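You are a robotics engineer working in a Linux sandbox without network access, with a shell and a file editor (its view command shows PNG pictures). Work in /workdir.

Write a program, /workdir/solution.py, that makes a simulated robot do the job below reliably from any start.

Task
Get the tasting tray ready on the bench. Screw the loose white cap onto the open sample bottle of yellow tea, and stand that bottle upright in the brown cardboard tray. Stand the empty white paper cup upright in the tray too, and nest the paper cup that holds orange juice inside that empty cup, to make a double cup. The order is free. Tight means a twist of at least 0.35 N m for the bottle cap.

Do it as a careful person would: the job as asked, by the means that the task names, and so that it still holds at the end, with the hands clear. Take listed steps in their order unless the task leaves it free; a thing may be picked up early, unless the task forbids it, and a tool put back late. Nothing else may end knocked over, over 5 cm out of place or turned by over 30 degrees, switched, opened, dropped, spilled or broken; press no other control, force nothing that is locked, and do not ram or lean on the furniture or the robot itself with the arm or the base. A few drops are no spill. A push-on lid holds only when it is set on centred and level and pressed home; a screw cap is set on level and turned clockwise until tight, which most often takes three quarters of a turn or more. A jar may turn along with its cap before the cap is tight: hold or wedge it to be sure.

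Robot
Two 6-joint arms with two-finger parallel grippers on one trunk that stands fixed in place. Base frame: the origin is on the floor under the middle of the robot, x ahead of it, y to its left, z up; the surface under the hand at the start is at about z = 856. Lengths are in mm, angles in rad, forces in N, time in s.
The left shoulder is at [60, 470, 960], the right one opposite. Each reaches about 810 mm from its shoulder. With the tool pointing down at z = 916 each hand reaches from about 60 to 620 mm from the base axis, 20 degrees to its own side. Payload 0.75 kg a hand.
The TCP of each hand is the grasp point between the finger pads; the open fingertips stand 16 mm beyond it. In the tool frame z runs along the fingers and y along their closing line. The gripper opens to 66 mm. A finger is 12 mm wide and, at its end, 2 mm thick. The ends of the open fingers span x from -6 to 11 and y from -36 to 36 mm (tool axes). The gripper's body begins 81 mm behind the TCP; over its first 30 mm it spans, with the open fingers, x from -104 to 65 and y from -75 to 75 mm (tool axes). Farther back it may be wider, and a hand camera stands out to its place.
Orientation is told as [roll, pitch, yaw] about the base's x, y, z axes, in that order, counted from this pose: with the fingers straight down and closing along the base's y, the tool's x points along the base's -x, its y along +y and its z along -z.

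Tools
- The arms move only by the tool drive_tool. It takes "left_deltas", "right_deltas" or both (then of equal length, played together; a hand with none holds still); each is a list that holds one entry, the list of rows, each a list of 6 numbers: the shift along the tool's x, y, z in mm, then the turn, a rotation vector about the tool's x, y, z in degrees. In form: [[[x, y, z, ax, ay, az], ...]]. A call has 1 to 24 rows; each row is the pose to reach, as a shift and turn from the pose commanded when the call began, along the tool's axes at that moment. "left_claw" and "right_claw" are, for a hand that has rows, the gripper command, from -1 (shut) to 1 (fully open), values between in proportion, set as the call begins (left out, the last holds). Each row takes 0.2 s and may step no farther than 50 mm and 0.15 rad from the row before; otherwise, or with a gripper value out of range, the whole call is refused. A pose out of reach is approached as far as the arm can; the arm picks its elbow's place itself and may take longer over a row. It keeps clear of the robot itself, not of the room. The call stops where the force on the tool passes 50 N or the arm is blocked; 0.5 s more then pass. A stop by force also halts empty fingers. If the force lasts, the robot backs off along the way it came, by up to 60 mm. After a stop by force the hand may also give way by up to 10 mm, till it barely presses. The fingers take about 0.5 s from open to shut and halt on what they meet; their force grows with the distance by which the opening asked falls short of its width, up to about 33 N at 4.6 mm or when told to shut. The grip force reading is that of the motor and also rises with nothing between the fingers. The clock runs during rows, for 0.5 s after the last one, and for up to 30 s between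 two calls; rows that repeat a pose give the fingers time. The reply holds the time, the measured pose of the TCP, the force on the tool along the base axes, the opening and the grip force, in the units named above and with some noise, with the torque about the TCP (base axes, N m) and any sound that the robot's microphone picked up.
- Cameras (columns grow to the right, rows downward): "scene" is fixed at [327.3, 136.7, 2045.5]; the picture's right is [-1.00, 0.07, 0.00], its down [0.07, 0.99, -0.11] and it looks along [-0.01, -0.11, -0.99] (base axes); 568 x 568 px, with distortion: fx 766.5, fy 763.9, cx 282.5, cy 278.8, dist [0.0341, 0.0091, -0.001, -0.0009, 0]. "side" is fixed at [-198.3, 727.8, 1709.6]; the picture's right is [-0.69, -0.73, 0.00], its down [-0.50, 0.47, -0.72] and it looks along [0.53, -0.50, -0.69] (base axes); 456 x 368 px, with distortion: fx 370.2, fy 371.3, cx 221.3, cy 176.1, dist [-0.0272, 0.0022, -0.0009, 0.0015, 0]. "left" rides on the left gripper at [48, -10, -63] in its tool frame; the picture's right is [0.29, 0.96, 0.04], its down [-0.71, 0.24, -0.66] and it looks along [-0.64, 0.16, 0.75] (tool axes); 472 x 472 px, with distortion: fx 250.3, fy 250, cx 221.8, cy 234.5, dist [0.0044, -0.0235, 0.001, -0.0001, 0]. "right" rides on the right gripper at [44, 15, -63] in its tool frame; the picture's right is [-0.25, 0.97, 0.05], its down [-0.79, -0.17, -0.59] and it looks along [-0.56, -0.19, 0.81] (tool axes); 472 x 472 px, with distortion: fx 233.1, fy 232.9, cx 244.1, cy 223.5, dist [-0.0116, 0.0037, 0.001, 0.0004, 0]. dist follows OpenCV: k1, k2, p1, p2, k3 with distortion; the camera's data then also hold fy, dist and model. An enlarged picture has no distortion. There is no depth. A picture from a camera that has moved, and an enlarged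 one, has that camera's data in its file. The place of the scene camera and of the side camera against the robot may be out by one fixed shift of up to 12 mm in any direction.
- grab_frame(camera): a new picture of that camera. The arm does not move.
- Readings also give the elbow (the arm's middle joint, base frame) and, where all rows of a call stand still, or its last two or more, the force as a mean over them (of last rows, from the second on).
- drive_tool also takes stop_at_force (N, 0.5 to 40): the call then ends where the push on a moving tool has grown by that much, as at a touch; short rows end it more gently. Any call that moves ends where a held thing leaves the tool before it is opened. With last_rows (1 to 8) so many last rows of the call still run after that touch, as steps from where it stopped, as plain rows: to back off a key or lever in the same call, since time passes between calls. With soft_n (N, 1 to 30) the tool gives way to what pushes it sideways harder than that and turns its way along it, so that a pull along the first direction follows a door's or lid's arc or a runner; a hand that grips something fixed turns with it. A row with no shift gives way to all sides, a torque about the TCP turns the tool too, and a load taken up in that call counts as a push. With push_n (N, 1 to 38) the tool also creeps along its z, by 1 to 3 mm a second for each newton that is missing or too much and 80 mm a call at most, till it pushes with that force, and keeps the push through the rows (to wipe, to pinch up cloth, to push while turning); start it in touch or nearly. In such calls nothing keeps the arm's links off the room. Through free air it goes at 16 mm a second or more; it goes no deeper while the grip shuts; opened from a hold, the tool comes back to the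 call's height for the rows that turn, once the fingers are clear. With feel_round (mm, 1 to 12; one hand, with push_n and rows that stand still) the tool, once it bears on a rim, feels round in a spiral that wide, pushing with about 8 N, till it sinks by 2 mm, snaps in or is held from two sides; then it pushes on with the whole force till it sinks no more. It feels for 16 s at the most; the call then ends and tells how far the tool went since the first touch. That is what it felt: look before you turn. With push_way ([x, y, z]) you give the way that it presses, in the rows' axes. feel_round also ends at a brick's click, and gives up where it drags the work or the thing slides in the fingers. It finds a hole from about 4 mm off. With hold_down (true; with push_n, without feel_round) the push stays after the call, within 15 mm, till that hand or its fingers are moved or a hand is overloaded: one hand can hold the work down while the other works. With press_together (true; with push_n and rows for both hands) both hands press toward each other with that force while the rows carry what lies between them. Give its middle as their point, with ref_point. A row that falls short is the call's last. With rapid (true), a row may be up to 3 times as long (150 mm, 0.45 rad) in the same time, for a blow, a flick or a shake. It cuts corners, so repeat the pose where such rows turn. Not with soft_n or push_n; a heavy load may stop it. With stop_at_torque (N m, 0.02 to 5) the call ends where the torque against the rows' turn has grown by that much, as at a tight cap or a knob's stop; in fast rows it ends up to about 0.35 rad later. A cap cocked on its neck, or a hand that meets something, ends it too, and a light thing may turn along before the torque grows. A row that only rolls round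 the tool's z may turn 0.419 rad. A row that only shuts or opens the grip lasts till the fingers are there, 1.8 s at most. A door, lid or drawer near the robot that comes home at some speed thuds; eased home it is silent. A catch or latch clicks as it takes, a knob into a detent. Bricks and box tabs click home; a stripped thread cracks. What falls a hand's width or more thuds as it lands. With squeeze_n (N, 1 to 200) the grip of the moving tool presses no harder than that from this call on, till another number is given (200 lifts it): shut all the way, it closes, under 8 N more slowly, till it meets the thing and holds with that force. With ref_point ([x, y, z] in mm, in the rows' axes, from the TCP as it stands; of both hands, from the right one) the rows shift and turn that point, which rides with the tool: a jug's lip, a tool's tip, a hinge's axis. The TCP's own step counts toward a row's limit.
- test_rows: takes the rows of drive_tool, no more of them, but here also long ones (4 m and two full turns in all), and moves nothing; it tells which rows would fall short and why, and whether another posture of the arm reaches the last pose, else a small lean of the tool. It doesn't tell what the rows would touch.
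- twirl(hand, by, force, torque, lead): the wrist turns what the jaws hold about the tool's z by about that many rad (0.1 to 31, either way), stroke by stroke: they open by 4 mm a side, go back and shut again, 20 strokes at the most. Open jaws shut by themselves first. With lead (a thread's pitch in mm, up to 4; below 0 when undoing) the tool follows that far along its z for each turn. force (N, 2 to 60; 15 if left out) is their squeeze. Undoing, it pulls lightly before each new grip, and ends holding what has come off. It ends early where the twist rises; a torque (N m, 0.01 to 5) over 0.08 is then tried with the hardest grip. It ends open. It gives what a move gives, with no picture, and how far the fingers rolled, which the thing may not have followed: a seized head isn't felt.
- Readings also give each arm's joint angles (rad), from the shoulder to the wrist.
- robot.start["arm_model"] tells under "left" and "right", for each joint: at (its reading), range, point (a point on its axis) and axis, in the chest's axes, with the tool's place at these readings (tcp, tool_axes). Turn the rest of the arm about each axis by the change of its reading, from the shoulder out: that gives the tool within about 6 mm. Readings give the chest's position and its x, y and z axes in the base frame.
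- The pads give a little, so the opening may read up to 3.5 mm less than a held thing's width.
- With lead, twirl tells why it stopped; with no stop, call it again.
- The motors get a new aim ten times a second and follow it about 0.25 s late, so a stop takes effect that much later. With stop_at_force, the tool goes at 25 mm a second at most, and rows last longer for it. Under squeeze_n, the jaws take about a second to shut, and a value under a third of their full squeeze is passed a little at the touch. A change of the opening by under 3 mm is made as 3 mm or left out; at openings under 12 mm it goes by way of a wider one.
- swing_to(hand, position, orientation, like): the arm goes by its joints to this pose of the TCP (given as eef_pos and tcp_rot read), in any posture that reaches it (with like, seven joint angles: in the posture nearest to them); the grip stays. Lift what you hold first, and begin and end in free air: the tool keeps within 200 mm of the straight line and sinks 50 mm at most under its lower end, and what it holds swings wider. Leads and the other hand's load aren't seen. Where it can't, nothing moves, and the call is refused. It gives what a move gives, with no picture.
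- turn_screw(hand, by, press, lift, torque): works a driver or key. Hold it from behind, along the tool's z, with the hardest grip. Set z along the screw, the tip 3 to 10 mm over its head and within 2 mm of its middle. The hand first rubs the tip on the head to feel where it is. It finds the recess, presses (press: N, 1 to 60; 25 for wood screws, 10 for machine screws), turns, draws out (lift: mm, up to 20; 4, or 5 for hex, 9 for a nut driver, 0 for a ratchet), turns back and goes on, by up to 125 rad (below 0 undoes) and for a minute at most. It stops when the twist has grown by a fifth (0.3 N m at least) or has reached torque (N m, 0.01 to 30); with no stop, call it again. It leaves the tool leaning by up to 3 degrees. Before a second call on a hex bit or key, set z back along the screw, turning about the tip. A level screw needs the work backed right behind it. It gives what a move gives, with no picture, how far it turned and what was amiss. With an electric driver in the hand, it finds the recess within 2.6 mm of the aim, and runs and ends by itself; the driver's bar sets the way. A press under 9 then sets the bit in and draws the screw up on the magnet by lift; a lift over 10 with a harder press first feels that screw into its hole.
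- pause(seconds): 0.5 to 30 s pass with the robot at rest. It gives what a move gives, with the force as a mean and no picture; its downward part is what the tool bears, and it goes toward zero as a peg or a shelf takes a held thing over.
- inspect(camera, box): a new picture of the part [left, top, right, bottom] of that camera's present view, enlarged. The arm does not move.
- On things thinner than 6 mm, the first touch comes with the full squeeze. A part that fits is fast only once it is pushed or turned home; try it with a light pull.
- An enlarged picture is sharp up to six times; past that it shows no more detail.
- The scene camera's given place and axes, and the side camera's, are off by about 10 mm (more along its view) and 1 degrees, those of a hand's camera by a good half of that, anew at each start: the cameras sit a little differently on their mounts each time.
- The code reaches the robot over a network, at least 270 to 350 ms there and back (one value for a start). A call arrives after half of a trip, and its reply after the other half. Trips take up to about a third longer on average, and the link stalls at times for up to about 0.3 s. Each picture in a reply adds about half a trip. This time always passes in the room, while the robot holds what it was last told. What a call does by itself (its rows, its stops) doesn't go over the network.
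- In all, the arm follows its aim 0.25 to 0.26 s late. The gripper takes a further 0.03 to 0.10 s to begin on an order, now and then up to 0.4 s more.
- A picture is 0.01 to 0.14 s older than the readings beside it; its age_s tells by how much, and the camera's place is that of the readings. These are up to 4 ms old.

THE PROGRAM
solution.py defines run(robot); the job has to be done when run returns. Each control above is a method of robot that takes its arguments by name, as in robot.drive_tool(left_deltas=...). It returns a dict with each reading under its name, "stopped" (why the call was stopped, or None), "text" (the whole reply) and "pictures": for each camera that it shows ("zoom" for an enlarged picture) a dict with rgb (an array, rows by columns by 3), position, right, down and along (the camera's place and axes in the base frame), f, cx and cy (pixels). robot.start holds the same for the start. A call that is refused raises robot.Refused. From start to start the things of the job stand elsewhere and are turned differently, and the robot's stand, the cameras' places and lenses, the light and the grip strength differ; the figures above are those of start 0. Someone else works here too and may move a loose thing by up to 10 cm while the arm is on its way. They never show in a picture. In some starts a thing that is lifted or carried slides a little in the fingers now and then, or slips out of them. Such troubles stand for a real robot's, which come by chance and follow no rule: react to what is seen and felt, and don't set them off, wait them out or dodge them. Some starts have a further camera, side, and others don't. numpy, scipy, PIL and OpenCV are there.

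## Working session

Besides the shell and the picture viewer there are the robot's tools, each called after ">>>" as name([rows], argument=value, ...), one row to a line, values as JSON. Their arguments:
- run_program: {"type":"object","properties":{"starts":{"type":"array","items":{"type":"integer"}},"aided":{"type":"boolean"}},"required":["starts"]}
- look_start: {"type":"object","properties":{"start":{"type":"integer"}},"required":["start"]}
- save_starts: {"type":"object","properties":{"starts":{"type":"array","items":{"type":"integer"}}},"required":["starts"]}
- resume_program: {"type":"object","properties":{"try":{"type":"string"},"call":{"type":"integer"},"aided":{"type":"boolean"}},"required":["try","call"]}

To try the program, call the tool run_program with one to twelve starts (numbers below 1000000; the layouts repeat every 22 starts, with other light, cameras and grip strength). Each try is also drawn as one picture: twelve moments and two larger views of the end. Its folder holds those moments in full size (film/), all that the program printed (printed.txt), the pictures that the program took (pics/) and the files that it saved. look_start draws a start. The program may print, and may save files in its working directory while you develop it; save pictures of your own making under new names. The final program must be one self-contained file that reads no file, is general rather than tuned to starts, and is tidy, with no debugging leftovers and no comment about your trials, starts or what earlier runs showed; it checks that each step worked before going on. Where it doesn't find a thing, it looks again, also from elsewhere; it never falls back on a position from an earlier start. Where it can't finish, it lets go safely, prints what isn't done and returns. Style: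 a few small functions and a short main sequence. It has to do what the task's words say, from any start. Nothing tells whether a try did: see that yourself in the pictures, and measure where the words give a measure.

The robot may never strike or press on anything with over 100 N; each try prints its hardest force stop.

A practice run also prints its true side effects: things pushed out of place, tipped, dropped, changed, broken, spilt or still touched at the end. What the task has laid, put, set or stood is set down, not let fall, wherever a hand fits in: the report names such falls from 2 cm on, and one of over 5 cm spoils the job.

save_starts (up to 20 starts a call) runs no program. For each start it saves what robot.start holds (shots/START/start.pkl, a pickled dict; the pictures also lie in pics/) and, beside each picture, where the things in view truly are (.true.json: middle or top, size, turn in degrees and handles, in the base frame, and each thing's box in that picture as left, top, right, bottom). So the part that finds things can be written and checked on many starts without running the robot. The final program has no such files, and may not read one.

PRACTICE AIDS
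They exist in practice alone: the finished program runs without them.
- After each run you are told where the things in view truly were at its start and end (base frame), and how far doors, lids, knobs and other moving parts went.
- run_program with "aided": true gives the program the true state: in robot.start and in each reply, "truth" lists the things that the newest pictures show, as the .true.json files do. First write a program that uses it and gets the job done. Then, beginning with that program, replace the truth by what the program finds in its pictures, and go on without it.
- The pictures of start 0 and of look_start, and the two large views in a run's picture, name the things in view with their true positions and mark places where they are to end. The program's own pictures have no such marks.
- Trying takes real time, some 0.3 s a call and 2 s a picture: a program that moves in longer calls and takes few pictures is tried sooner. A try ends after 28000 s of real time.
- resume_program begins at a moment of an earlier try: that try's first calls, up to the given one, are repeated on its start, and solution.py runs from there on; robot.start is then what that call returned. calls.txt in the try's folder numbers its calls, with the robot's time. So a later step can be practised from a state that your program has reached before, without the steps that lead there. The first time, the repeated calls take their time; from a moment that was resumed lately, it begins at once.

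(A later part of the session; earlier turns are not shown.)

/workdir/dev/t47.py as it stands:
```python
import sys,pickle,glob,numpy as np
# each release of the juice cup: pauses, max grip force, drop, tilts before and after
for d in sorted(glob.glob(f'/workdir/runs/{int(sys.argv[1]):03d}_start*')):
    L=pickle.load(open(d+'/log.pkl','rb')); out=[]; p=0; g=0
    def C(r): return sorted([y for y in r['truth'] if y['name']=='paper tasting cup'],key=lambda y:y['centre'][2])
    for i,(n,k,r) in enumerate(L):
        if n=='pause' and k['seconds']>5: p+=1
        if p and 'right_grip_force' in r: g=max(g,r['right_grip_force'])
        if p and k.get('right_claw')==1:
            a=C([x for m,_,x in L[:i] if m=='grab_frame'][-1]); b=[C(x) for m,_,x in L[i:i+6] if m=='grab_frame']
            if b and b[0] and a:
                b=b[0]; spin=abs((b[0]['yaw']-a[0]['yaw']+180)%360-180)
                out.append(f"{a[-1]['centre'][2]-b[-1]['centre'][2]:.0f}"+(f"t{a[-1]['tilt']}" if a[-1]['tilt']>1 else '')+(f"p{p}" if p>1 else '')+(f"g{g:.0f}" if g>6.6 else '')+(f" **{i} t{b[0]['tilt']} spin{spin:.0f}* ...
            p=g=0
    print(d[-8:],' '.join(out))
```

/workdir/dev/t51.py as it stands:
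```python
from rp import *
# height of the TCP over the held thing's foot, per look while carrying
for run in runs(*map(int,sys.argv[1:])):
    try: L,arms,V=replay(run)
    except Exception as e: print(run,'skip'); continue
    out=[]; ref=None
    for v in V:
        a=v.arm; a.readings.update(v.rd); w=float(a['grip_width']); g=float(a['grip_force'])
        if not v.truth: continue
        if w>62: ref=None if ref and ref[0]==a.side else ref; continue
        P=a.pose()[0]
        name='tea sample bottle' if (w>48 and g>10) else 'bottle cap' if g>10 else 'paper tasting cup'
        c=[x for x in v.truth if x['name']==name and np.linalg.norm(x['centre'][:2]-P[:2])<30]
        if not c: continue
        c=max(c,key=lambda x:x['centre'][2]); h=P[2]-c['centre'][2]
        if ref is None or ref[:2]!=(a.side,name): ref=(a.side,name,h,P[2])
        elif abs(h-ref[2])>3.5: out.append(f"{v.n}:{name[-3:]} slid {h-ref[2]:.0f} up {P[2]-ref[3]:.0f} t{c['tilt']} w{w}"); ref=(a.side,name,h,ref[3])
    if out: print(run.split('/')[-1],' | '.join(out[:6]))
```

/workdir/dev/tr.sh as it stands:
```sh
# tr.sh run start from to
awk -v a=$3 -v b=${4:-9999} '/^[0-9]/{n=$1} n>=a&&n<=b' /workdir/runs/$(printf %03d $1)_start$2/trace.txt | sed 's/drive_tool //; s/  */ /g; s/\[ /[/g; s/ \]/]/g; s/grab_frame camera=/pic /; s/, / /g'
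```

>>> run_program(starts=[125,134,135,136,137,138,139,140,141,142,143,146], aided=true)

```text
start 125: the program ran to its end; ended at 904 s after 565 calls; force stops 0; side effects: tea sample tipped; tea sample was dropped, not set down; tea sample bottle was let fall 6 cm into its place; picture: runs/058_start125/film.png
truly, at the start (base frame, mm): tea sample bottle middle [457.0, 242.0, 931.0], turned 174.0 degrees; delivery tray top [468.0, -20.0, 862.0], turned 10.0 degrees; paper tasting cup middle [356.0, -231.0, 891.0], turned 95.0 degrees; paper tasting cup middle [459.0, -155.0, 891.0], turned -9.0 degrees; bottle cap middle [586.0, 722.0, 1055.0], turned -71.0 degrees; bottle cap middle [573.0, 620.0, 1050.0], turned -96.0 degrees; peach tea bottle middle [586.0, 722.0, 959.0], turned -71.0 degrees; cardboard delivery tray middle [468.0, -20.0, 885.0], turned 10.0 degrees; orange juice bottle middle [573.0, 620.0, 957.0], turned -96.0 degrees; bottle cap middle [345.0, 177.0, 866.0], turned -130.0 degrees; delivery card middle [613.0, -188.0, 858.0], turned -81.0 degrees; stationery drawer middle [383.0, 95.0, 732.0], slid to 0.0 (shut 0.0, open 330.0); tag drawer middle [354.0, 488.0, 732.0], slid to 0.0 (shut 0.0, open 330.0)
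truly, at the end (base frame, mm): tea sample bottle middle [426.0, 84.0, 886.0], turned -140.0 degrees; delivery tray top [481.0, -66.0, 862.0], turned -7.0 degrees; paper tasting cup middle [524.0, -102.0, 895.0], turned 120.0 degrees; paper tasting cup middle [524.0, -102.0, 919.0], turned -54.0 degrees; bottle cap middle [573.0, 620.0, 1050.0], turned -96.0 degrees; tag drawer middle [354.0, 488.0, 732.0], slid to 0.0 (shut 0.0, open 330.0); spares drawer middle [411.0, -297.0, 732.0], slid to 0.0 (shut 0.0, open 330.0); oolong tea bottle middle [621.0, 524.0, 959.0], turned -86.0 degrees
truly, parts that move: stationery drawer slides from 0 (shut) to 330 (open) mm: 0 at the start, 0 to 0 on the way, 0 at the end; tag drawer slides from 0 (shut) to 330 (open) mm: 0 at the start, 0 to 0 on the way, 0 at the end; spares drawer slides from 0 (shut) to 330 (open) mm: 0 at the start, 0 to 0 on the way, 0 at the end; kitchen scale tare button slides from 0 (shut) to 2 (open) mm: -0 at the start, -0 to -0 on the way, -0 at the end; power button slides from 0 (shut) to 3 (open) mm: -0 at the start, -0 to -0 on the way, -0 at the end; print button slides from 0 (shut) to 3 (open) mm: -0 at the start, -0 to -0 on the way, -0 at the end; sticker roll lid turns from 0 (shut) to 105 (open) degrees: -0 at the start, -0 to -0 on the way, -0 at the end
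setback: the left hand was held up (stopped in row 9 (left hand): the held thing left the tool; the commanded pose is now the measured one)
setback: the capped bottle was not found
setback: the capped bottle was not found
setback: the capped bottle was not found
setback: the empty cup is not where it was expected
setback: the empty cup is not where it was expected
not done: the bottle does not stand in the tray

start 134: the program ran to its end; ended at 415 s after 251 calls; force stops 0; side effects: none; picture: runs/058_start134/film.png
truly, at the start (base frame, mm): tea sample bottle middle [436.0, 252.0, 942.0], turned 58.0 degrees; delivery tray top [462.0, -33.0, 873.0], turned 5.0 degrees; paper tasting cup middle [387.0, -298.0, 902.0], turned 57.0 degrees; paper tasting cup middle [537.0, -237.0, 902.0], turned -86.0 degrees; bottle cap middle [348.0, 79.0, 877.0], turned -79.0 degrees; cardboard delivery tray middle [462.0, -33.0, 897.0], turned 5.0 degrees; delivery card middle [607.0, -181.0, 869.0], turned -88.0 degrees; stationery drawer middle [384.0, 87.0, 743.0], slid to 0.0 (shut 0.0, open 330.0); spares drawer middle [403.0, -306.0, 743.0], slid to 0.0 (shut 0.0, open 330.0)
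truly, at the end (base frame, mm): tea sample bottle middle [405.0, -10.0, 946.0], turned 35.0 degrees; delivery tray top [462.0, -33.0, 873.0], turned 5.0 degrees; paper tasting cup middle [501.0, -54.0, 906.0], turned 106.0 degrees; paper tasting cup middle [501.0, -54.0, 930.0], turned -54.0 degrees; bottle cap middle [588.0, 607.0, 1061.0], turned -97.0 degrees; tag drawer middle [365.0, 479.0, 743.0], slid to 0.0 (shut 0.0, open 330.0); bottle cap middle [405.0, -10.0, 1014.0], turned -19.0 degrees; spares drawer middle [403.0, -306.0, 743.0], slid to 0.0 (shut 0.0, open 330.0); sponge middle [605.0, -418.0, 885.0]; oolong tea bottle middle [632.0, 509.0, 970.0], turned -87.0 degrees; orange juice bottle middle [588.0, 607.0, 968.0], turned -97.0 degrees
truly, parts that move: stationery drawer slides from 0 (shut) to 330 (open) mm: 0 at the start, 0 to 0 on the way, 0 at the end; spares drawer slides from 0 (shut) to 330 (open) mm: 0 at the start, 0 to 0 on the way, 0 at the end; tag drawer slides from 0 (shut) to 330 (open) mm: 0 at the start, 0 to 0 on the way, 0 at the end; kitchen scale tare button slides from 0 (shut) to 2 (open) mm: -0 at the start, -0 to -0 on the way, -0 at the end; sticker roll lid turns from 0 (shut) to 105 (open) degrees: -0 at the start, -0 to -0 on the way, -0 at the end; power button slides from 0 (shut) to 3 (open) mm: -0 at the start, -0 to -0 on the way, -0 at the end; print button slides from 0 (shut) to 3 (open) mm: -0 at the start, -0 to -0 on the way, -0 at the end

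start 135: the program ran to its end; ended at 471 s after 276 calls; force stops 0; side effects: none; picture: runs/058_start135/film.png
truly, at the start (base frame, mm): tea sample bottle middle [511.0, 227.0, 925.0], turned 16.0 degrees; delivery tray top [455.0, 46.0, 856.0], turned 11.0 degrees; paper tasting cup middle [409.0, -107.0, 885.0], turned -34.0 degrees; paper tasting cup middle [518.0, -176.0, 885.0], turned -97.0 degrees; bottle cap middle [547.0, 712.0, 1045.0], turned -95.0 degrees; bottle cap middle [557.0, 813.0, 1050.0], turned -70.0 degrees; orange juice bottle middle [547.0, 712.0, 951.0], turned -95.0 degrees; peach tea bottle middle [557.0, 813.0, 953.0], turned -70.0 degrees; cardboard delivery tray middle [455.0, 46.0, 880.0], turned 11.0 degrees; bottle cap middle [596.0, 616.0, 1050.0], turned -85.0 degrees; oolong tea bottle middle [596.0, 616.0, 953.0], turned -85.0 degrees; bottle cap middle [332.0, 213.0, 860.0], turned -141.0 degrees; delivery card middle [597.0, -79.0, 852.0], turned -73.0 degrees; tag drawer middle [331.0, 574.0, 726.0], slid to 0.0 (shut 0.0, open 330.0); spares drawer middle [403.0, -209.0, 726.0], slid to 0.0 (shut 0.0, open 330.0)
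truly, at the end (base frame, mm): tea sample bottle middle [479.0, 82.0, 929.0], turned 19.0 degrees; delivery tray top [455.0, 46.0, 856.0], turned 11.0 degrees; paper tasting cup middle [408.0, 6.0, 889.0], turned -25.0 degrees; paper tasting cup middle [408.0, 5.0, 914.0], turned -76.0 degrees; bottle cap middle [479.0, 82.0, 998.0], turned 1.0 degrees; sponge middle [588.0, -355.0, 868.0]; bottle cap middle [596.0, 616.0, 1050.0], turned -85.0 degrees
truly, parts that move: tag drawer slides from 0 (shut) to 330 (open) mm: 0 at the start, 0 to 0 on the way, 0 at the end; spares drawer slides from 0 (shut) to 330 (open) mm: 0 at the start, 0 to 0 on the way, 0 at the end; stationery drawer slides from 0 (shut) to 330 (open) mm: 0 at the start, 0 to 0 on the way, 0 at the end; print button slides from 0 (shut) to 3 (open) mm: -0 at the start, -0 to -0 on the way, -0 at the end; kitchen scale tare button slides from 0 (shut) to 2 (open) mm: -0 at the start, -0 to -0 on the way, -0 at the end; power button slides from 0 (shut) to 3 (open) mm: -0 at the start, -0 to -0 on the way, -0 at the end; sticker roll lid turns from 0 (shut) to 105 (open) degrees: -0 at the start, -0 to -0 on the way, -0 at the end

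start 136: the program ran to its end; ended at 468 s after 278 calls; force stops 0; side effects: none; picture: runs/058_start136/film.png
truly, at the start (base frame, mm): tea sample bottle middle [461.0, 280.0, 932.0], turned -177.0 degrees; delivery tray top [435.0, 64.0, 863.0], turned 2.0 degrees; paper tasting cup middle [284.0, -220.0, 892.0], turned 67.0 degrees; paper tasting cup middle [502.0, -224.0, 892.0], turned -111.0 degrees; bottle cap middle [317.0, 207.0, 867.0], turned -54.0 degrees; cardboard delivery tray middle [435.0, 64.0, 888.0], turned 2.0 degrees; stationery drawer middle [353.0, 164.0, 733.0], slid to 0.0 (shut 0.0, open 330.0); delivery card middle [567.0, -93.0, 859.0], turned -76.0 degrees; spares drawer middle [340.0, -229.0, 733.0], slid to 0.0 (shut 0.0, open 330.0)
truly, at the end (base frame, mm): tea sample bottle middle [460.0, 92.0, 936.0], turned 158.0 degrees; delivery tray top [435.0, 64.0, 863.0], turned 2.0 degrees; paper tasting cup middle [371.0, 28.0, 896.0], turned 82.0 degrees; paper tasting cup middle [371.0, 28.0, 921.0], turned -81.0 degrees; bottle cap middle [460.0, 92.0, 1005.0], turned 1.0 degrees; sponge middle [578.0, -408.0, 875.0]; spares drawer middle [340.0, -229.0, 733.0], slid to 0.0 (shut 0.0, open 330.0); bottle cap middle [635.0, 565.0, 1057.0], turned -92.0 degrees; cardboard delivery tray middle [435.0, 64.0, 888.0], turned 2.0 degrees
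truly, parts that move: stationery drawer slides from 0 (shut) to 330 (open) mm: 0 at the start, 0 to 0 on the way, 0 at the end; spares drawer slides from 0 (shut) to 330 (open) mm: 0 at the start, 0 to 0 on the way, 0 at the end; print button slides from 0 (shut) to 3 (open) mm: -0 at the start, -0 to -0 on the way, -0 at the end; sticker roll lid turns from 0 (shut) to 105 (open) degrees: -0 at the start, -0 to -0 on the way, -0 at the end; power button slides from 0 (shut) to 3 (open) mm: -0 at the start, -0 to -0 on the way, -0 at the end; kitchen scale tare button slides from 0 (shut) to 2 (open) mm: -0 at the start, -0 to -0 on the way, -0 at the end; tag drawer slides from 0 (shut) to 330 (open) mm: 0 at the start, 0 to 0 on the way, 0 at the end

start 137: the program ran to its end; ended at 445 s after 273 calls; force stops 0; side effects: none; picture: runs/058_start137/film.png
truly, at the start (base frame, mm): tea sample bottle middle [398.0, 219.0, 930.0], turned 141.0 degrees; delivery tray top [422.0, 30.0, 860.0], turned -3.0 degrees; paper tasting cup middle [373.0, -183.0, 890.0], turned 33.0 degrees; paper tasting cup middle [391.0, -295.0, 890.0], turned 76.0 degrees; bottle cap middle [327.0, 185.0, 865.0], turned -147.0 degrees; cardboard delivery tray middle [422.0, 30.0, 882.0], turned -3.0 degrees; delivery card middle [524.0, -167.0, 857.0], turned -25.0 degrees; sponge middle [522.0, -397.0, 873.0]; spares drawer middle [342.0, -257.0, 730.0], slid to 0.0 (shut 0.0, open 330.0); kitchen scale tare button middle [592.0, -41.0, 875.0], slid to -0.0 (shut 0.0, open 2.0); stationery drawer middle [340.0, 137.0, 730.0], slid to 0.0 (shut 0.0, open 330.0)
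truly, at the end (base frame, mm): tea sample bottle middle [463.0, 56.0, 933.0], turned 130.0 degrees; delivery tray top [422.0, 30.0, 860.0], turned -3.0 degrees; paper tasting cup middle [367.0, 9.0, 893.0], turned 49.0 degrees; paper tasting cup middle [367.0, 9.0, 918.0], turned 105.0 degrees; sponge middle [522.0, -397.0, 873.0]; bottle cap middle [606.0, 548.0, 1054.0], turned -90.0 degrees; bottle cap middle [463.0, 56.0, 1001.0], turned -103.0 degrees; spares drawer middle [342.0, -257.0, 730.0], slid to 0.0 (shut 0.0, open 330.0); bottle cap middle [565.0, 648.0, 1049.0], turned -100.0 degrees; delivery card middle [524.0, -167.0, 857.0], turned -25.0 degrees; oolong tea bottle middle [606.0, 548.0, 958.0], turned -90.0 degrees
truly, parts that move: spares drawer slides from 0 (shut) to 330 (open) mm: 0 at the start, 0 to 0 on the way, 0 at the end; kitchen scale tare button slides from 0 (shut) to 2 (open) mm: -0 at the start, -0 to -0 on the way, -0 at the end; stationery drawer slides from 0 (shut) to 330 (open) mm: 0 at the start, 0 to 0 on the way, 0 at the end; print button slides from 0 (shut) to 3 (open) mm: -0 at the start, -0 to -0 on the way, -0 at the end; sticker roll lid turns from 0 (shut) to 105 (open) degrees: -0 at the start, -0 to -0 on the way, -0 at the end; power button slides from 0 (shut) to 3 (open) mm: -0 at the start, -0 to -0 on the way, -0 at the end; tag drawer slides from 0 (shut) to 330 (open) mm: 0 at the start, 0 to 0 on the way, 0 at the end

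start 138: the program ran to its end; ended at 424 s after 253 calls; force stops 0; side effects: none; picture: runs/058_start138/film.png
truly, at the start (base frame, mm): tea sample bottle middle [468.0, 163.0, 925.0], turned 158.0 degrees; delivery tray top [431.0, -51.0, 856.0], turned 14.0 degrees; paper tasting cup middle [306.0, -321.0, 885.0], turned -151.0 degrees; paper tasting cup middle [406.0, -323.0, 885.0], turned 122.0 degrees; bottle cap middle [340.0, 69.0, 860.0], turned -90.0 degrees; cardboard delivery tray middle [431.0, -51.0, 880.0], turned 14.0 degrees; stationery drawer middle [374.0, 45.0, 725.0], slid to 0.0 (shut 0.0, open 330.0); delivery card middle [557.0, -239.0, 852.0], turned -128.0 degrees; kitchen scale tare button middle [624.0, -178.0, 870.0], slid to -0.0 (shut 0.0, open 2.0); spares drawer middle [385.0, -349.0, 725.0], slid to 0.0 (shut 0.0, open 330.0); sponge middle [544.0, -461.0, 868.0]
truly, at the end (base frame, mm): tea sample bottle middle [367.0, -35.0, 929.0], turned 139.0 degrees; delivery tray top [431.0, -51.0, 856.0], turned 14.0 degrees; paper tasting cup middle [466.0, -71.0, 889.0], turned -90.0 degrees; paper tasting cup middle [466.0, -71.0, 914.0], turned 173.0 degrees; bottle cap middle [367.0, -35.0, 997.0], turned -31.0 degrees; bottle cap middle [586.0, 561.0, 1044.0], turned -98.0 degrees; sponge middle [544.0, -461.0, 868.0]; tag drawer middle [362.0, 438.0, 725.0], slid to 0.0 (shut 0.0, open 330.0); spares drawer middle [385.0, -349.0, 725.0], slid to 0.0 (shut 0.0, open 330.0); orange juice bottle middle [586.0, 561.0, 950.0], turned -98.0 degrees; oolong tea bottle middle [629.0, 462.0, 953.0], turned -88.0 degrees; delivery card middle [557.0, -239.0, 852.0], turned -128.0 degrees; cardboard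 delivery tray middle [431.0, -51.0, 880.0], turned 14.0 degrees
truly, parts that move: stationery drawer slides from 0 (shut) to 330 (open) mm: 0 at the start, 0 to 0 on the way, 0 at the end; kitchen scale tare button slides from 0 (shut) to 2 (open) mm: -0 at the start, -0 to -0 on the way, -0 at the end; spares drawer slides from 0 (shut) to 330 (open) mm: 0 at the start, 0 to 0 on the way, 0 at the end; tag drawer slides from 0 (shut) to 330 (open) mm: 0 at the start, 0 to 0 on the way, 0 at the end; power button slides from 0 (shut) to 3 (open) mm: -0 at the start, -0 to -0 on the way, -0 at the end; print button slides from 0 (shut) to 3 (open) mm: -0 at the start, -0 to -0 on the way, -0 at the end

start 139: the program ran to its end; ended at 528 s after 317 calls; force stops 0; side effects: none; picture: runs/058_start139/film.png
truly, at the start (base frame, mm): tea sample bottle middle [409.0, 239.0, 941.0], turned -172.0 degrees; delivery tray top [481.0, -42.0, 872.0], turned -4.0 degrees; paper tasting cup middle [315.0, -212.0, 901.0], turned -86.0 degrees; paper tasting cup middle [423.0, -176.0, 901.0], turned -20.0 degrees; bottle cap middle [431.0, 152.0, 876.0], turned -141.0 degrees; cardboard delivery tray middle [481.0, -42.0, 896.0], turned -4.0 degrees; stationery drawer middle [416.0, 73.0, 742.0], slid to 0.0 (shut 0.0, open 330.0); delivery card middle [578.0, -214.0, 868.0], turned -52.0 degrees
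truly, at the end (base frame, mm): tea sample bottle middle [428.0, -2.0, 945.0], turned 164.0 degrees; delivery tray top [481.0, -42.0, 872.0], turned -4.0 degrees; paper tasting cup middle [508.0, -75.0, 905.0], turned -45.0 degrees; paper tasting cup middle [508.0, -75.0, 930.0], turned -33.0 degrees; sponge middle [553.0, -521.0, 884.0]; spares drawer middle [381.0, -319.0, 742.0], slid to 0.0 (shut 0.0, open 330.0); tag drawer middle [451.0, 464.0, 742.0], slid to 0.0 (shut 0.0, open 330.0)
truly, parts that move: stationery drawer slides from 0 (shut) to 330 (open) mm: 0 at the start, 0 to 0 on the way, 0 at the end; spares drawer slides from 0 (shut) to 330 (open) mm: 0 at the start, 0 to 0 on the way, 0 at the end; tag drawer slides from 0 (shut) to 330 (open) mm: 0 at the start, 0 to 0 on the way, 0 at the end; kitchen scale tare button slides from 0 (shut) to 2 (open) mm: -0 at the start, -0 to -0 on the way, -0 at the end; print button slides from 0 (shut) to 3 (open) mm: -0 at the start, -0 to -0 on the way, -0 at the end; power button slides from 0 (shut) to 3 (open) mm: -0 at the start, -0 to -0 on the way, -0 at the end; sticker roll lid turns from 0 (shut) to 105 (open) degrees: -0 at the start, -0 to -0 on the way, -0 at the end
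setback: the empty cup is not where it was expected

start 140: the program ran to its end; ended at 448 s after 279 calls; force stops 0; side effects: none; picture: runs/058_start140/film.png
truly, at the start (base frame, mm): tea sample bottle middle [509.0, 213.0, 931.0], turned -177.0 degrees; delivery tray top [442.0, -56.0, 862.0], turned 11.0 degrees; paper tasting cup middle [329.0, -224.0, 891.0], turned 103.0 degrees; paper tasting cup middle [443.0, -273.0, 891.0], turned -55.0 degrees; bottle cap middle [617.0, 675.0, 1055.0], turned -76.0 degrees; bottle cap middle [595.0, 575.0, 1050.0], turned -101.0 degrees; cardboard delivery tray middle [442.0, -56.0, 885.0], turned 11.0 degrees; peach tea bottle middle [617.0, 675.0, 959.0], turned -76.0 degrees; orange juice bottle middle [595.0, 575.0, 957.0], turned -101.0 degrees; delivery card middle [532.0, -195.0, 858.0], turned -86.0 degrees; bottle cap middle [634.0, 474.0, 1055.0], turned -91.0 degrees; oolong tea bottle middle [634.0, 474.0, 959.0], turned -91.0 degrees; spares drawer middle [356.0, -326.0, 731.0], slid to 0.0 (shut 0.0, open 330.0); bottle cap middle [325.0, 171.0, 866.0], turned -103.0 degrees; tag drawer middle [366.0, 461.0, 731.0], slid to 0.0 (shut 0.0, open 330.0); kitchen scale tare button middle [685.0, -239.0, 877.0], slid to -0.0 (shut 0.0, open 2.0)
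truly, at the end (base frame, mm): tea sample bottle middle [381.0, -46.0, 935.0], turned 165.0 degrees; delivery tray top [442.0, -56.0, 862.0], turned 11.0 degrees; paper tasting cup middle [482.0, -68.0, 895.0], turned 153.0 degrees; paper tasting cup middle [482.0, -68.0, 919.0], turned -8.0 degrees; bottle cap middle [381.0, -46.0, 1003.0], turned -38.0 degrees; bottle cap middle [634.0, 474.0, 1055.0], turned -91.0 degrees; bottle cap middle [595.0, 575.0, 1050.0], turned -101.0 degrees; spares drawer middle [356.0, -326.0, 731.0], slid to 0.0 (shut 0.0, open 330.0); tag drawer middle [366.0, 461.0, 731.0], slid to 0.0 (shut 0.0, open 330.0); delivery card middle [532.0, -195.0, 858.0], turned -86.0 degrees; oolong tea bottle middle [634.0, 474.0, 959.0], turned -91.0 degrees; sponge middle [586.0, -494.0, 874.0]; orange juice bottle middle [595.0, 575.0, 957.0], turned -101.0 degrees; cardboard delivery tray middle [442.0, -56.0, 885.0], turned 11.0 degrees
truly, parts that move: spares drawer slides from 0 (shut) to 330 (open) mm: 0 at the start, 0 to 0 on the way, 0 at the end; tag drawer slides from 0 (shut) to 330 (open) mm: 0 at the start, 0 to 0 on the way, 0 at the end; kitchen scale tare button slides from 0 (shut) to 2 (open) mm: -0 at the start, -0 to -0 on the way, -0 at the end; power button slides from 0 (shut) to 3 (open) mm: -0 at the start, -0 to -0 on the way, -0 at the end; print button slides from 0 (shut) to 3 (open) mm: -0 at the start, -0 to -0 on the way, -0 at the end; stationery drawer slides from 0 (shut) to 330 (open) mm: 0 at the start, 0 to 0 on the way, 0 at the end; sticker roll lid turns from 0 (shut) to 105 (open) degrees: -0 at the start, -0 to -0 on the way, -0 at the end

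start 141: the program ran to its end; ended at 601 s after 369 calls; force stops 0; side effects: cup tipped; cup tipped; spilled 11 ml or g; something was spilt; picture: runs/058_start141/film.png
truly, at the start (base frame, mm): tea sample bottle middle [421.0, 242.0, 923.0], turned 73.0 degrees; delivery tray top [488.0, -48.0, 854.0], turned 5.0 degrees; paper tasting cup middle [465.0, -242.0, 883.0], turned 71.0 degrees; paper tasting cup middle [365.0, -272.0, 883.0], turned 148.0 degrees; bottle cap middle [347.0, 79.0, 858.0], turned -148.0 degrees; cardboard delivery tray middle [488.0, -48.0, 878.0], turned 5.0 degrees; delivery card middle [590.0, -222.0, 850.0], turned -85.0 degrees; stationery drawer middle [410.0, 62.0, 724.0], slid to 0.0 (shut 0.0, open 330.0); spares drawer middle [403.0, -331.0, 724.0], slid to 0.0 (shut 0.0, open 330.0)
truly, at the end (base frame, mm): tea sample bottle middle [428.0, -19.0, 927.0], turned 50.0 degrees; delivery tray top [489.0, -49.0, 854.0], turned 5.0 degrees; paper tasting cup middle [489.0, -7.0, 883.0], turned -87.0 degrees; paper tasting cup middle [514.0, -6.0, 883.0], turned -86.0 degrees; bottle cap middle [647.0, 568.0, 1043.0], turned -101.0 degrees; sponge middle [585.0, -505.0, 866.0]; tag drawer middle [417.0, 455.0, 724.0], slid to 0.0 (shut 0.0, open 330.0); bottle cap middle [686.0, 467.0, 1048.0], turned -91.0 degrees; spares drawer middle [403.0, -331.0, 724.0], slid to 0.0 (shut 0.0, open 330.0)
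truly, parts that move: stationery drawer slides from 0 (shut) to 330 (open) mm: 0 at the start, 0 to 0 on the way, 0 at the end; spares drawer slides from 0 (shut) to 330 (open) mm: 0 at the start, 0 to 0 on the way, 0 at the end; tag drawer slides from 0 (shut) to 330 (open) mm: 0 at the start, 0 to 0 on the way, 0 at the end; kitchen scale tare button slides from 0 (shut) to 2 (open) mm: -0 at the start, -0 to -0 on the way, -0 at the end; power button slides from 0 (shut) to 3 (open) mm: -0 at the start, -0 to -0 on the way, -0 at the end; print button slides from 0 (shut) to 3 (open) mm: -0 at the start, -0 to -0 on the way, -0 at the end; sticker roll lid turns from 0 (shut) to 105 (open) degrees: -0 at the start, -0 to -0 on the way, -0 at the end
setback: the double cup is not where it was expected
setback: the empty cup was not found
setback: the empty cup was not found
setback: the empty cup was not found
not done: the cups are not doubled in the tray

start 142: the program ran to its end; ended at 460 s after 282 calls; force stops 0; side effects: none; picture: runs/058_start142/film.png
truly, at the start (base frame, mm): tea sample bottle middle [500.0, 226.0, 936.0], turned 14.0 degrees; delivery tray top [431.0, -5.0, 866.0], turned 9.0 degrees; paper tasting cup middle [405.0, -178.0, 896.0], turned -143.0 degrees; paper tasting cup middle [376.0, -257.0, 896.0], turned 66.0 degrees; bottle cap middle [581.0, 651.0, 1055.0], turned -100.0 degrees; bottle cap middle [600.0, 751.0, 1060.0], turned -75.0 degrees; orange juice bottle middle [581.0, 651.0, 961.0], turned -100.0 degrees; peach tea bottle middle [600.0, 751.0, 964.0], turned -75.0 degrees; cardboard delivery tray middle [431.0, -5.0, 890.0], turned 9.0 degrees; delivery card middle [546.0,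 -149.0, 862.0], turned -74.0 degrees; tag drawer middle [354.0, 532.0, 736.0], slid to 0.0 (shut 0.0, open 330.0); spares drawer middle [360.0, -254.0, 736.0], slid to 0.0 (shut 0.0, open 330.0); bottle cap middle [269.0, 252.0, 871.0], turned -89.0 degrees
truly, at the end (base frame, mm): tea sample bottle middle [452.0, 33.0, 939.0], turned -12.0 degrees; delivery tray top [431.0, -5.0, 866.0], turned 9.0 degrees; paper tasting cup middle [377.0, -43.0, 899.0], turned -128.0 degrees; paper tasting cup middle [377.0, -43.0, 924.0], turned 85.0 degrees; bottle cap middle [452.0, 33.0, 1008.0], turned -49.0 degrees; spares drawer middle [360.0, -254.0, 736.0], slid to 0.0 (shut 0.0, open 330.0); bottle cap middle [622.0, 551.0, 1060.0], turned -90.0 degrees; sponge middle [596.0, -432.0, 879.0]; tag drawer middle [354.0, 532.0, 736.0], slid to 0.0 (shut 0.0, open 330.0); bottle cap middle [581.0, 651.0, 1055.0], turned -100.0 degrees
truly, parts that move: tag drawer slides from 0 (shut) to 330 (open) mm: 0 at the start, 0 to 0 on the way, 0 at the end; spares drawer slides from 0 (shut) to 330 (open) mm: 0 at the start, 0 to 0 on the way, 0 at the end; stationery drawer slides from 0 (shut) to 330 (open) mm: 0 at the start, 0 to 0 on the way, 0 at the end; kitchen scale tare button slides from 0 (shut) to 2 (open) mm: -0 at the start, -0 to -0 on the way, -0 at the end; print button slides from 0 (shut) to 3 (open) mm: -0 at the start, -0 to -0 on the way, -0 at the end; power button slides from 0 (shut) to 3 (open) mm: -0 at the start, -0 to -0 on the way, -0 at the end; sticker roll lid turns from 0 (shut) to 105 (open) degrees: -0 at the start, -0 to -0 on the way, -0 at the end

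start 143: the program ran to its end; ended at 425 s after 257 calls; force stops 0; side effects: none; picture: runs/058_start143/film.png
truly, at the start (base frame, mm): tea sample bottle middle [443.0, 237.0, 927.0], turned 87.0 degrees; delivery tray top [426.0, -15.0, 858.0], turned -5.0 degrees; paper tasting cup middle [354.0, -191.0, 887.0], turned 4.0 degrees; paper tasting cup middle [308.0, -252.0, 887.0], turned 83.0 degrees; bottle cap middle [605.0, 698.0, 1051.0], turned -75.0 degrees; bottle cap middle [584.0, 599.0, 1046.0], turned -100.0 degrees; peach tea bottle middle [605.0, 698.0, 955.0], turned -75.0 degrees; orange juice bottle middle [584.0, 599.0, 953.0], turned -100.0 degrees; cardboard delivery tray middle [426.0, -15.0, 880.0], turned -5.0 degrees; bottle cap middle [623.0, 498.0, 1051.0], turned -90.0 degrees; bottle cap middle [336.0, 129.0, 862.0], turned -97.0 degrees; oolong tea bottle middle [623.0, 498.0, 955.0], turned -90.0 degrees; delivery card middle [569.0, -182.0, 854.0], turned -95.0 degrees; tag drawer middle [355.0, 484.0, 728.0], slid to 0.0 (shut 0.0, open 330.0)
truly, at the end (base frame, mm): tea sample bottle middle [370.0, 18.0, 931.0], turned 56.0 degrees; delivery tray top [426.0, -15.0, 858.0], turned -5.0 degrees; paper tasting cup middle [459.0, -36.0, 891.0], turned 20.0 degrees; paper tasting cup middle [459.0, -36.0, 915.0], turned 104.0 degrees; sponge middle [491.0, -436.0, 870.0]; bottle cap middle [370.0, 18.0, 999.0], turned -36.0 degrees; bottle cap middle [623.0, 498.0, 1051.0], turned -90.0 degrees; bottle cap middle [584.0, 599.0, 1046.0], turned -100.0 degrees; spares drawer middle [349.0, -303.0, 728.0], slid to 0.0 (shut 0.0, open 330.0); oolong tea bottle middle [623.0, 498.0, 955.0], turned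 -90.0 degrees; orange juice bottle middle [584.0, 599.0, 953.0], turned -100.0 degrees
truly, parts that move: tag drawer slides from 0 (shut) to 330 (open) mm: 0 at the start, 0 to 0 on the way, 0 at the end; spares drawer slides from 0 (shut) to 330 (open) mm: 0 at the start, 0 to 0 on the way, 0 at the end; kitchen scale tare button slides from 0 (shut) to 2 (open) mm: -0 at the start, -0 to -0 on the way, -0 at the end; print button slides from 0 (shut) to 3 (open) mm: -0 at the start, -0 to -0 on the way, -0 at the end; sticker roll lid turns from 0 (shut) to 105 (open) degrees: -0 at the start, -0 to -0 on the way, -0 at the end; power button slides from 0 (shut) to 3 (open) mm: -0 at the start, -0 to -0 on the way, -0 at the end; stationery drawer slides from 0 (shut) to 330 (open) mm: 0 at the start, 0 to 0 on the way, 0 at the end

start 146: the program ran to its end; ended at 444 s after 269 calls; force stops 0; side effects: none; picture: runs/058_start146/film.png
truly, at the start (base frame, mm): tea sample bottle middle [419.0, 33.0, 938.0], turned -65.0 degrees; delivery tray top [429.0, -100.0, 869.0], turned -12.0 degrees; paper tasting cup middle [348.0, -302.0, 898.0], turned -49.0 degrees; paper tasting cup middle [464.0, -321.0, 898.0], turned -125.0 degrees; bottle cap middle [612.0, 519.0, 1057.0], turned -101.0 degrees; bottle cap middle [650.0, 418.0, 1062.0], turned -91.0 degrees; orange juice bottle middle [612.0, 519.0, 963.0], turned -101.0 degrees; bottle cap middle [633.0, 619.0, 1062.0], turned -76.0 degrees; oolong tea bottle middle [650.0, 418.0, 966.0], turned -91.0 degrees; peach tea bottle middle [633.0, 619.0, 966.0], turned -76.0 degrees; cardboard delivery tray middle [429.0, -100.0, 894.0], turned -12.0 degrees; delivery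 card middle [600.0, -229.0, 865.0], turned -99.0 degrees; tag drawer middle [382.0, 405.0, 738.0], slid to 0.0 (shut 0.0, open 330.0); spares drawer middle [372.0, -381.0, 738.0], slid to 0.0 (shut 0.0, open 330.0); sponge middle [620.0, -576.0, 881.0]; bottle cap middle [315.0, 37.0, 873.0], turned -108.0 degrees
truly, at the end (base frame, mm): tea sample bottle middle [384.0, -61.0, 942.0], turned -58.0 degrees; delivery tray top [429.0, -100.0, 869.0], turned -12.0 degrees; paper tasting cup middle [457.0, -136.0, 902.0], turned -9.0 degrees; paper tasting cup middle [457.0, -136.0, 927.0], turned -106.0 degrees; bottle cap middle [384.0, -61.0, 1010.0], turned -47.0 degrees; bottle cap middle [612.0, 519.0, 1057.0], turned -101.0 degrees; bottle cap middle [650.0, 418.0, 1062.0], turned -91.0 degrees; spares drawer middle [372.0, -381.0, 738.0], slid to 0.0 (shut 0.0, open 330.0); cardboard delivery tray middle [429.0, -100.0, 894.0], turned -12.0 degrees; tag drawer middle [382.0, 405.0, 738.0], slid to 0.0 (shut 0.0, open 330.0); orange juice bottle middle [612.0, 519.0, 963.0], turned -101.0 degrees; oolong tea bottle middle [650.0, 418.0, 966.0], turned -91.0 degrees
truly, parts that move: tag drawer slides from 0 (shut) to 330 (open) mm: 0 at the start, 0 to 0 on the way, 0 at the end; spares drawer slides from 0 (shut) to 330 (open) mm: 0 at the start, 0 to 0 on the way, 0 at the end; kitchen scale tare button slides from 0 (shut) to 2 (open) mm: -0 at the start, -0 to -0 on the way, -0 at the end; power button slides from 0 (shut) to 3 (open) mm: -0 at the start, -0 to -0 on the way, -0 at the end; stationery drawer slides from 0 (shut) to 330 (open) mm: 0 at the start, 0 to 0 on the way, 0 at the end; sticker roll lid turns from 0 (shut) to 105 (open) degrees: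 -0 at the start, -0 to -0 on the way, -0 at the end; print button slides from 0 (shut) to 3 (open) mm: -0 at the start, -0 to -0 on the way, -0 at the end
```

```bash
cd /workdir; python dev/sum.py 58 125 141 139; python dev/t47.py 58; cd dev; python t51.py 58
```

```text
058_start125 |0 look_around |33 pick cap |48 lower |55 pick bottle |72 lower |79 pick cap |97 steady bottle F38@99 |111 seat_cap v0.54@116 |129 screw_down stop15 t0.07 t0.07 t0.09 t0.53 t1.09 |157 leave_bottle |162 pick capped bottle !!177:heard: thud !!177:stopped in row 9 (left hand): the held thing left the tool; the commanded pose is now the measured one **177 the left hand was held up (stopped in row 9 (left hand): the held thing left the tool; the commanded pose is now the measured one)** |182 look_around bottle^90@184 TRAY[475, -56, 885]2.0@184 cap^90@187 **215 the capped bottle was not found** |219 look_around **252 the capped bottle was not found** |258 look_around **291 the capped bottle was not found** |297 look_around |330 pick empty cup |349 lower |359 pick juice cup TRAY[475, -57, 885]2.0@368 TRAY[484, -69, 885]-7.0@370 cup^10@372 TRAY[483, -76, 901]-7.0@372 cup^10@375 TRAY[479, -92, 983]41.0@375 cup^10@377 TRAY[487, -88, 976]41.0@377 v0.14@377 **377 the empty cup is not where it was expected** cup^8@383 TRAY[483, -71, 970]-5.0@383 |384 lower TRAY[484, -68, 886]-7.0@390 TRAY[484, -63, 885]-7.0@393 |395 look_around |428 pick juice cup TRAY[482, -73, 885]-6.0@438 cup^10@440 TRAY[482, -78, 901]-6.0@440 cup^10@443 TRAY[489, -105, 984]39.0@443 cup^10@445 TRAY[495, -101, 976]39.0@445 v0.13@445 **445 the empty cup is not where it was expected** cup^9@451 TRAY[483, -74, 970]-6.0@451 |452 lower TRAY[481, -70, 886]-6.0@459 TRAY[481, -66, 885]-7.0@462 |464 look_around |497 pick juice cup |515 lower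 |532 look_around
058_start139 |0 look_around |33 pick cap |51 lower |58 pick bottle |75 lower |82 pick cap |97 steady bottle |108 seat_cap v0.42@113 v0.52@116 |124 screw_down stop15 t0.09 t0.05 t0.12 t0.08 t0.11 t0.55 |150 leave_bottle |155 pick capped bottle |175 lower |187 pick empty cup v0.19@190 **190 the empty cup is not where it was expected** |194 look_around |227 pick empty cup |243 lower |250 pick juice cup |269 lower |284 look_around
058_start141 |0 look_around |33 pick bottle |51 lower |58 pick cap |74 steady bottle |87 seat_cap stop10 |103 screw_down stop10 t0.16 t0.12 t0.34 t0.78 |128 leave_bottle |133 pick capped bottle |152 lower |164 pick empty cup |180 lower |187 pick juice cup |205 lower cup^7@217 cup^7@217 v0.15@217 **217 the double cup is not where it was expected** |221 look_around cup^90@223 cup^90@223 TRAY[489, -49, 878]5.0@226 **254 the empty cup was not found** |258 look_around **291 the empty cup was not found** |297 look_around **330 the empty cup was not found** |336 look_around
start125 2 1 4
start134 4
start135 3
start136 5
start137 3
start138 2
start139 3
start140 1
start141 1 **215 t7 spin18**
start142 6
start143 2
start146 2
058_start142 49:tle slid 25 up 25 t0 w52.2 | 55:tle slid 6 up 32 t3 w52.0 | 209:cup slid -7 up 5 t2 w48.2
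```

```bash
cd /workdir; sh dev/tr.sh 58 141 196 218 | cut -c1-170; cat dev/t47.py
```

```text
196 pic right
197 332.8 squeeze_n=5.5 right 4x[0. 0. 0. 0. 0. 0.] right_claw=-1.0 -> [367.4 -268.4 912.9] F[2.0 -0.8 6.4] Tz-0.01 w50.0 g4.3
198 pic right
 T cup [366 -273 883] yaw 148.0 tilt 0 foot 850.0
 # offset [-0.2 1.7 -0.1]
199 335.0 right 4x[-28.3 -2.9 -32.4 0.1 -1.9 -0.] -> [368.6 -267.4 940.9] F[2.4 0.6 -11.6] Tz0.04 w49.8 g3.8
 # move err [0.9 1.9 -2.2] q [-0. 0.4 -0.]
200 pic right
 T cup [367 -271 911] yaw 148.0 tilt 0 foot 878.0
 # == travel
 # way 0.0 0
201 339.6 right 16x[-218.5 -14.5 73.7 -12.9 -0.1 -18.6] -> [548.7 -138.4 1018.5] F[-19.2 -9.8 -6.4] Tz-0.11 w49.8 g3.3
 # move err [0.1 0.9 7.4] q [0.3 1. -0.7]
202 pic right
 T cup [550 -142 992] yaw 172.0 tilt 1 foot 958.0
203 341.3 right 2x[8.2 2.9 9.9 0.3 0.8 0.8] -> [549.8 -139.7 1010.3] F[1.8 0.5 5.1] Tz0.13 w49.8 g4.0
 # move err [1.1 -0.5 -0.9] q [0.3 1. -0.6]
204 pic right
 T cup [550 -143 983] yaw 171.0 tilt 0 foot 949.0
 # find empty cup [520.8 -69.7 919.5] vote 0.86 views 1
 # moved [1. 0.2 0.]
205 344.3 right 8x[-45.4 60.7 16.9 0.2 -0.6 -0.1] -> [520.2 -69.3 1012.8] F[-18.0 -15.4 -6.7] Tz-0.04 w49.8 g4.0
 # move err [1.8 0.6 1.1] q [0.2 1. -0.5]
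 # == lower
206 345.6 right 2x[9.6 2.9 9.9 -0.5 0.7 -0.] -> [518.2 -69.1 1004.5] F[3.4 1.4 5.5] Tz0.06 w49.8 g3.6
 # move err [-0.2 0.7 0.1] q [0.2 1. -0.5]
 # nudge err [-0.2 0.7 0.] q [0.2 1. -0.5]
207 347.1 right 3x[8.2 0.4 11.5 0.2 -0.1 0.1] -> [518.2 -69.6 989.0] F[5.0 1.4 5.0] Tz0.11 w49.8 g3.1
 # move err [-0. -0.1 -1.5] q [0.2 0.9 -0.5]
 # nudge err [-0. -0.1 0.] q [0.2 0.9 -0.5]
208 350.1 right 11x[16.8 1.9 25.6 -0. -0.1 -0.1] -> [518.5 -69.2 959.5] F[3.6 2.0 6.6] Tz0.09 w49.8 g3.5
 # move err [0.6 -0.2 1.] q [0.2 0.8 -0.5]
 # nudge err [0.6 -0.2 1.] q [0.2 0.8 -0.5]
209 356.0 pause seconds=5
210 358.3 right 7x[5.7 0.7 8.6 0.2 -0.8 -0.1] -> [518.6 -69.5 948.9] F[2.5 2.3 5.1] Tz0.12 w49.8 g3.7
 # move err [0.2 -0.5 -0.1] q [0.2 0.8 -0.5]
211 359.7 right 3x[-2.2 -2.4 -0.4 -0.3 0.1 -0.4] -> [517.6 -68.4 946.6] F[-11.6 -7.6 -0.1] Tz0.03 w49.8 g3.7
 # move err [-0.9 1. 1.3] q [0.2 0.8 -0.5]
212 360.9 right 2x[5.3 3.2 5.2 0.1 0.4 -0.] -> [517.3 -68.4 943.6] F[3.3 1.6 6.6] Tz0.1 w49.8 g3.6
 # move err [-0.3 -0. -0.9] q [0.2 0.8 -0.5]
213 367.8 pause seconds=6
214 pic right
 T cup [520 -73 888] yaw 82.0 tilt 2 foot 853.0
 T cup [519 -73 916] yaw 171.0 tilt 0 foot 882.0
215 369.7 right 1x[0. 0. 0. 0. 0. 0.] right_claw=1.0 -> [517.5 -68.7 943.4] F[-2.0 -0.9 4.2] Tz0.04 w65.8 g0.0
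216 372.0 right 7x[-48.7 -7.1 -67.5 0.8 -2.1 -0.1] -> [521.1 -67.1 996.3] F[0.6 -0.7 -8.4] Tz-0.05 w65.8 g0.1
 # move err [2.8 2.6 -2.8] q [0.2 0.9 -0.5]
217 pic right
 T cup [489 -60 889] yaw 64.0 tilt 7 foot 852.0
 T cup [486 -61 915] yaw 153.0 tilt 7 foot 877.0
 # find double cup [504.8 -56.2 944.5] vote 0.15 views 1
 # TROUBLE the double cup is not where it was expected
 # == clear_hands
218 373.5 left 1x[0. 0. 0. 0. 0. 0.] left_claw=1.0 -> [280.3 361.4 1082.9] F[0.3 0.9 3.7] Tz-0.05 w65.8 g0.0
import sys,pickle,glob,numpy as np
# each release of the juice cup: pauses, max grip force, drop, tilts before and after
for d in sorted(glob.glob(f'/workdir/runs/{int(sys.argv[1]):03d}_start*')):
    L=pickle.load(open(d+'/log.pkl','rb')); out=[]; p=0; g=0
    def C(r): return sorted([y for y in r['truth'] if y['name']=='paper tasting cup'],key=lambda y:y['centre'][2])
    for i,(n,k,r) in enumerate(L):
        if n=='pause' and k['seconds']>5: p+=1
        if p and 'right_grip_force' in r: g=max(g,r['right_grip_force'])
        if p and k.get('right_claw')==1:
            a=C([x for m,_,x in L[:i] if m=='grab_frame'][-1]); b=[C(x) for m,_,x in L[i:i+6] if m=='grab_frame']
            if b and b[0] and a:
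                b=b[0]; spin=abs((b[0]['yaw']-a[0]['yaw']+180)%360-180)
                out.append(f"{a[-1]['centre'][2]-b[-1]['centre'][2]:.0f}"+(f"t{a[-1]['tilt']}" if a[-1]['tilt']>1 else '')+(f"p{p}" if p>1 else '')+(f"g{g:.0f}" if g>6.6 else '')+(f" **{i} t{b[0]['tilt']} spin{spin:.0f}**" if b[0]['tilt']>1 or spin>12 else ''))
            p=g=0
    print(d[-8:],' '.join(out))
```

```bash
cd /workdir; sh dev/tr.sh 58 125 168 178 | cut -c1-170; echo; sh dev/tr.sh 58 125 359 372 | cut -c1-150;  python dev/sum.py 58 142; sh dev/tr.sh 58 142 46 56 | grep -E "alike|T bottle|TROUBLE"
```

```text
168 272.8 left 3x[14. 1. 14.1 0.2 -0.5 0.5] -> [396.3 193.6 957.5] F[1.5 -1.1 7.3] Tz0.03 w66.0 g0.0
 # move err [0.2 0.3 0.8] q [-0. 0.5 -0.]
 # nudge err [0.2 0.3 0.] q [-0. 0.5 -0.]
169 274.2 left 3x[8. -1.1 12.4 0.2 0.1 -0.1] -> [395.5 193.9 942.8] F[1.2 -2.3 6.1] Tz0.03 w66.0 g0.0
 # move err [-0.3 0.8 0.1] q [-0. 0.5 -0.]
 # nudge err [-0.3 0.8 0.] q [-0. 0.5 -0.]
170 275.6 left 3x[3.7 -0.8 7.2 0.1 0.2 -0.5] -> [396.4 193.7 933.2] F[1.2 -2.4 6.7] Tz-0.01 w66.0 g0.0
 # move err [0.7 0.7 -1.6] q [-0. 0.5 -0.]
171 276.8 left 2x[-6.4 -1.2 -3.5 0.1 0.2 0.1] -> [396.5 193.4 934.0] F[-9.2 9.8 -3.0] Tz0.02 w66.0 g0.1
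 # nudge err [0.8 0.3 -0.9] q [-0. 0.5 -0.]
172 pic left
173 279.1 squeeze_n=32 left 4x[0. 0. 0. 0. 0. 0.] left_claw=-1.0 -> [396.2 192.9 934.1] F[-7.2 5.8 1.3] Tz0.06 w53.4 g33.1
 # offset [0. -0.3 -0.9]
174 pic left
175 281.1 left 4x[-23.2 1.5 -35.7 -0. -1.6 0.1] -> [395.0 193.6 957.4] F[1.2 -0.5 -13.1] Tz-0.05 w53.4 g32.2
 # move err [-1.5 0.3 -6.7] q [-0. 0.6 -0.]
176 pic left
 T bottle [392 191 955] yaw 158.0 tilt 1 foot 881.0
 T cap [393 190 1023] yaw -71.0 tilt 1 foot 1014.0
 # alike 0.98
 # == travel
 # way 65.00000000000011 0
177 284.6 left 9x[-33.4 2.3 -55.7 0. 0. 0.] -> [395.3 193.1 1029.5] F[1.6 1.0 -0.9] Tz-0.01 w0.0 g23.4 !! heard: thud !! stopped in row 9 (left hand): the held thing left
 # TROUBLE the left hand was held up (stopped in row 9 (left hand): the held thing left the tool; the commanded pose is now the measured one)
 # == clear_hands
178 286.1 left 1x[0. 0. 0. 0. 0. 0.] left_claw=1.0 -> [394.8 192.8 1029.3] F[-1.1 2.0 -1.2] Tz0.02 w66.0 g0.1
 # == travel
 # way 15.0 0

359 pic right
 T cup [518 -86 895] yaw 126.0 tilt 0 foot 862.0
 # find empty cup [521.4 -92.1 927.5] vote 0.86 views 1
 # moved [1.8 -0.2 0.]
 # plan juice cup [(np.float64(10.1) 30)]
 # == pick juice cup
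 # == travel
 # way 0.0 0
360 563.5 right 14x[83. 31.6 -33.9 43.1 2.2 63.] -> [459.6 -156.2 979.2] F[-4.8 -8.0 -6.7] Tz0.21 w65.8 g0.0
 # move err [1.6 -0.1 13.] q [-0.5 1. 1.2]
361 564.7 right 2x[11.5 -2.2 17.5 0.6 5.3 -0.4] -> [458.4 -157.3 968.8] F[-11.9 -10.7 -3.0] Tz-0.05 w65.8 g0.0
 # move err [0.3 -1.7 1.9] q [-0.4 1. 1.2]
362 pic right
 # find juice cup [461.8 -161.2 923.] vote 0.62 views 1
 # moved [-0.8 -1. 0.]
363 566.4 right 2x[11.3 -0.7 12.4 0.3 0.2 -0.8] -> [458.3 -155.5 957.5] F[3.9 3.3 6.6] Tz-0.14 w65.8 g0.1
 # move err [0.9 1.2 0.] q [-0.4 1. 1.2]
 # nudge err [0.9 1.2 0.] q [-0.4 1. 1.2]
364 567.8 right 3x[8.2 -2.1 13.7 0.3 -0.2 -0.] -> [458.0 -155.0 942.0] F[4.1 3.4 6.2] Tz-0.16 w65.8 g0.1
 # move err [0.6 2. 0.6] q [-0.5 0.9 1.2]
365 569.0 right 2x[-5.8 -1.3 -2.6 0.4 -0.2 0.3] -> [457.8 -156.2 941.9] F[-3.3 -4.4 0.8] Tz0.14 w65.8 g0.0
 # nudge err [0.4 0.7 -0.1] q [-0.5 0.9 1.2]
366 570.4 right 3x[10.7 -3.7 15.9 -0. 0.4 -0.] -> [457.6 -158.0 927.6] F[3.3 4.3 6.8] Tz-0.2 w65.8 g0.0
 # move err [0.2 -0.9 0.2] q [-0.5 0.9 1.2]
 # nudge err [0.2 -0.9 0.] q [-0.5 0.9 1.2]
367 571.8 right 3x[5.3 1.7 6.5 -0.5 -0.2 0.3] -> [457.2 -157.7 919.7] F[2.8 3.2 6.2] Tz-0.16 w65.8 g0.0
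 # move err [-0.2 -0.4 0.2] q [-0.5 0.9 1.2]
 # nudge err [-0.2 -0.4 0.2] q [-0.5 0.9 1.2]
368 pic right
 T cup [518 -87 895] yaw 125.0 tilt 0 foot 862.0
 T cup [459 -156 891] yaw -9.0 tilt 0 foot 858.0
 T tray [475 -57 885] yaw 2.0 tilt 0 foot 858.0
369 578.7 squeeze_n=5.5 right 4x[0. 0. 0. 0. 0. 0.] right_claw=-1.0 -> [457.8 -157.3 918.1] F[6.2 7.2 6.5] Tz-0.2 w42.7 g4.9
370 pic right
 T cup [527 -104 895] yaw 119.0 tilt 0 foot 862.0
 T cup [459 -158 892] yaw -6.0 tilt 4 foot 857.0
 T tray [484 -69 885] yaw -7.0 tilt 0 foot 858.0
 # offset [-0.4 -0.1 -1.4]
371 580.7 right 4x[-26.2 5.9 -43.2 -1.9 -1.4 0.9] -> [456.3 -158.4 945.3] F[-1.3 -2.8 -10.9] Tz0.17 w42.7 g5.0
 # move err [-1.4 -1.6 -2.7] q [-0.5 1. 1.2]
372 pic right
 T cup [526 -109 916] yaw 120.0 tilt 10 foot 876.0
 T cup [457 -159 920] yaw -7.0 tilt 4 foot 884.0
 T tray [483 -76 901] yaw -7.0 tilt 10 foot 862.0
 # == travel
 # way 60.0 0
058_start142 |0 look_around |33 pick bottle **49 slid** |52 lower |58 pick bottle |73 lower |80 pick cap |95 steady bottle |108 seat_cap cap^6@110 v0.47@112 v0.51@115 |122 screw_down stop14 t0.46 t0.42 t1.02 |144 leave_bottle |149 pick capped bottle |166 lower |185 pick empty cup |205 lower |212 pick juice cup |234 lower |249 look_around
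 T bottle [500 226 936] yaw 13.0 tilt 0 foot 862.0
 T bottle [501 225 936] yaw 10.0 tilt 0 foot 862.0
 # alike 0.39
 # TROUBLE slid
 T bottle [502 228 936] yaw 9.0 tilt 0 foot 862.0
 T bottle [504 226 937] yaw 9.0 tilt 3 foot 861.0
```

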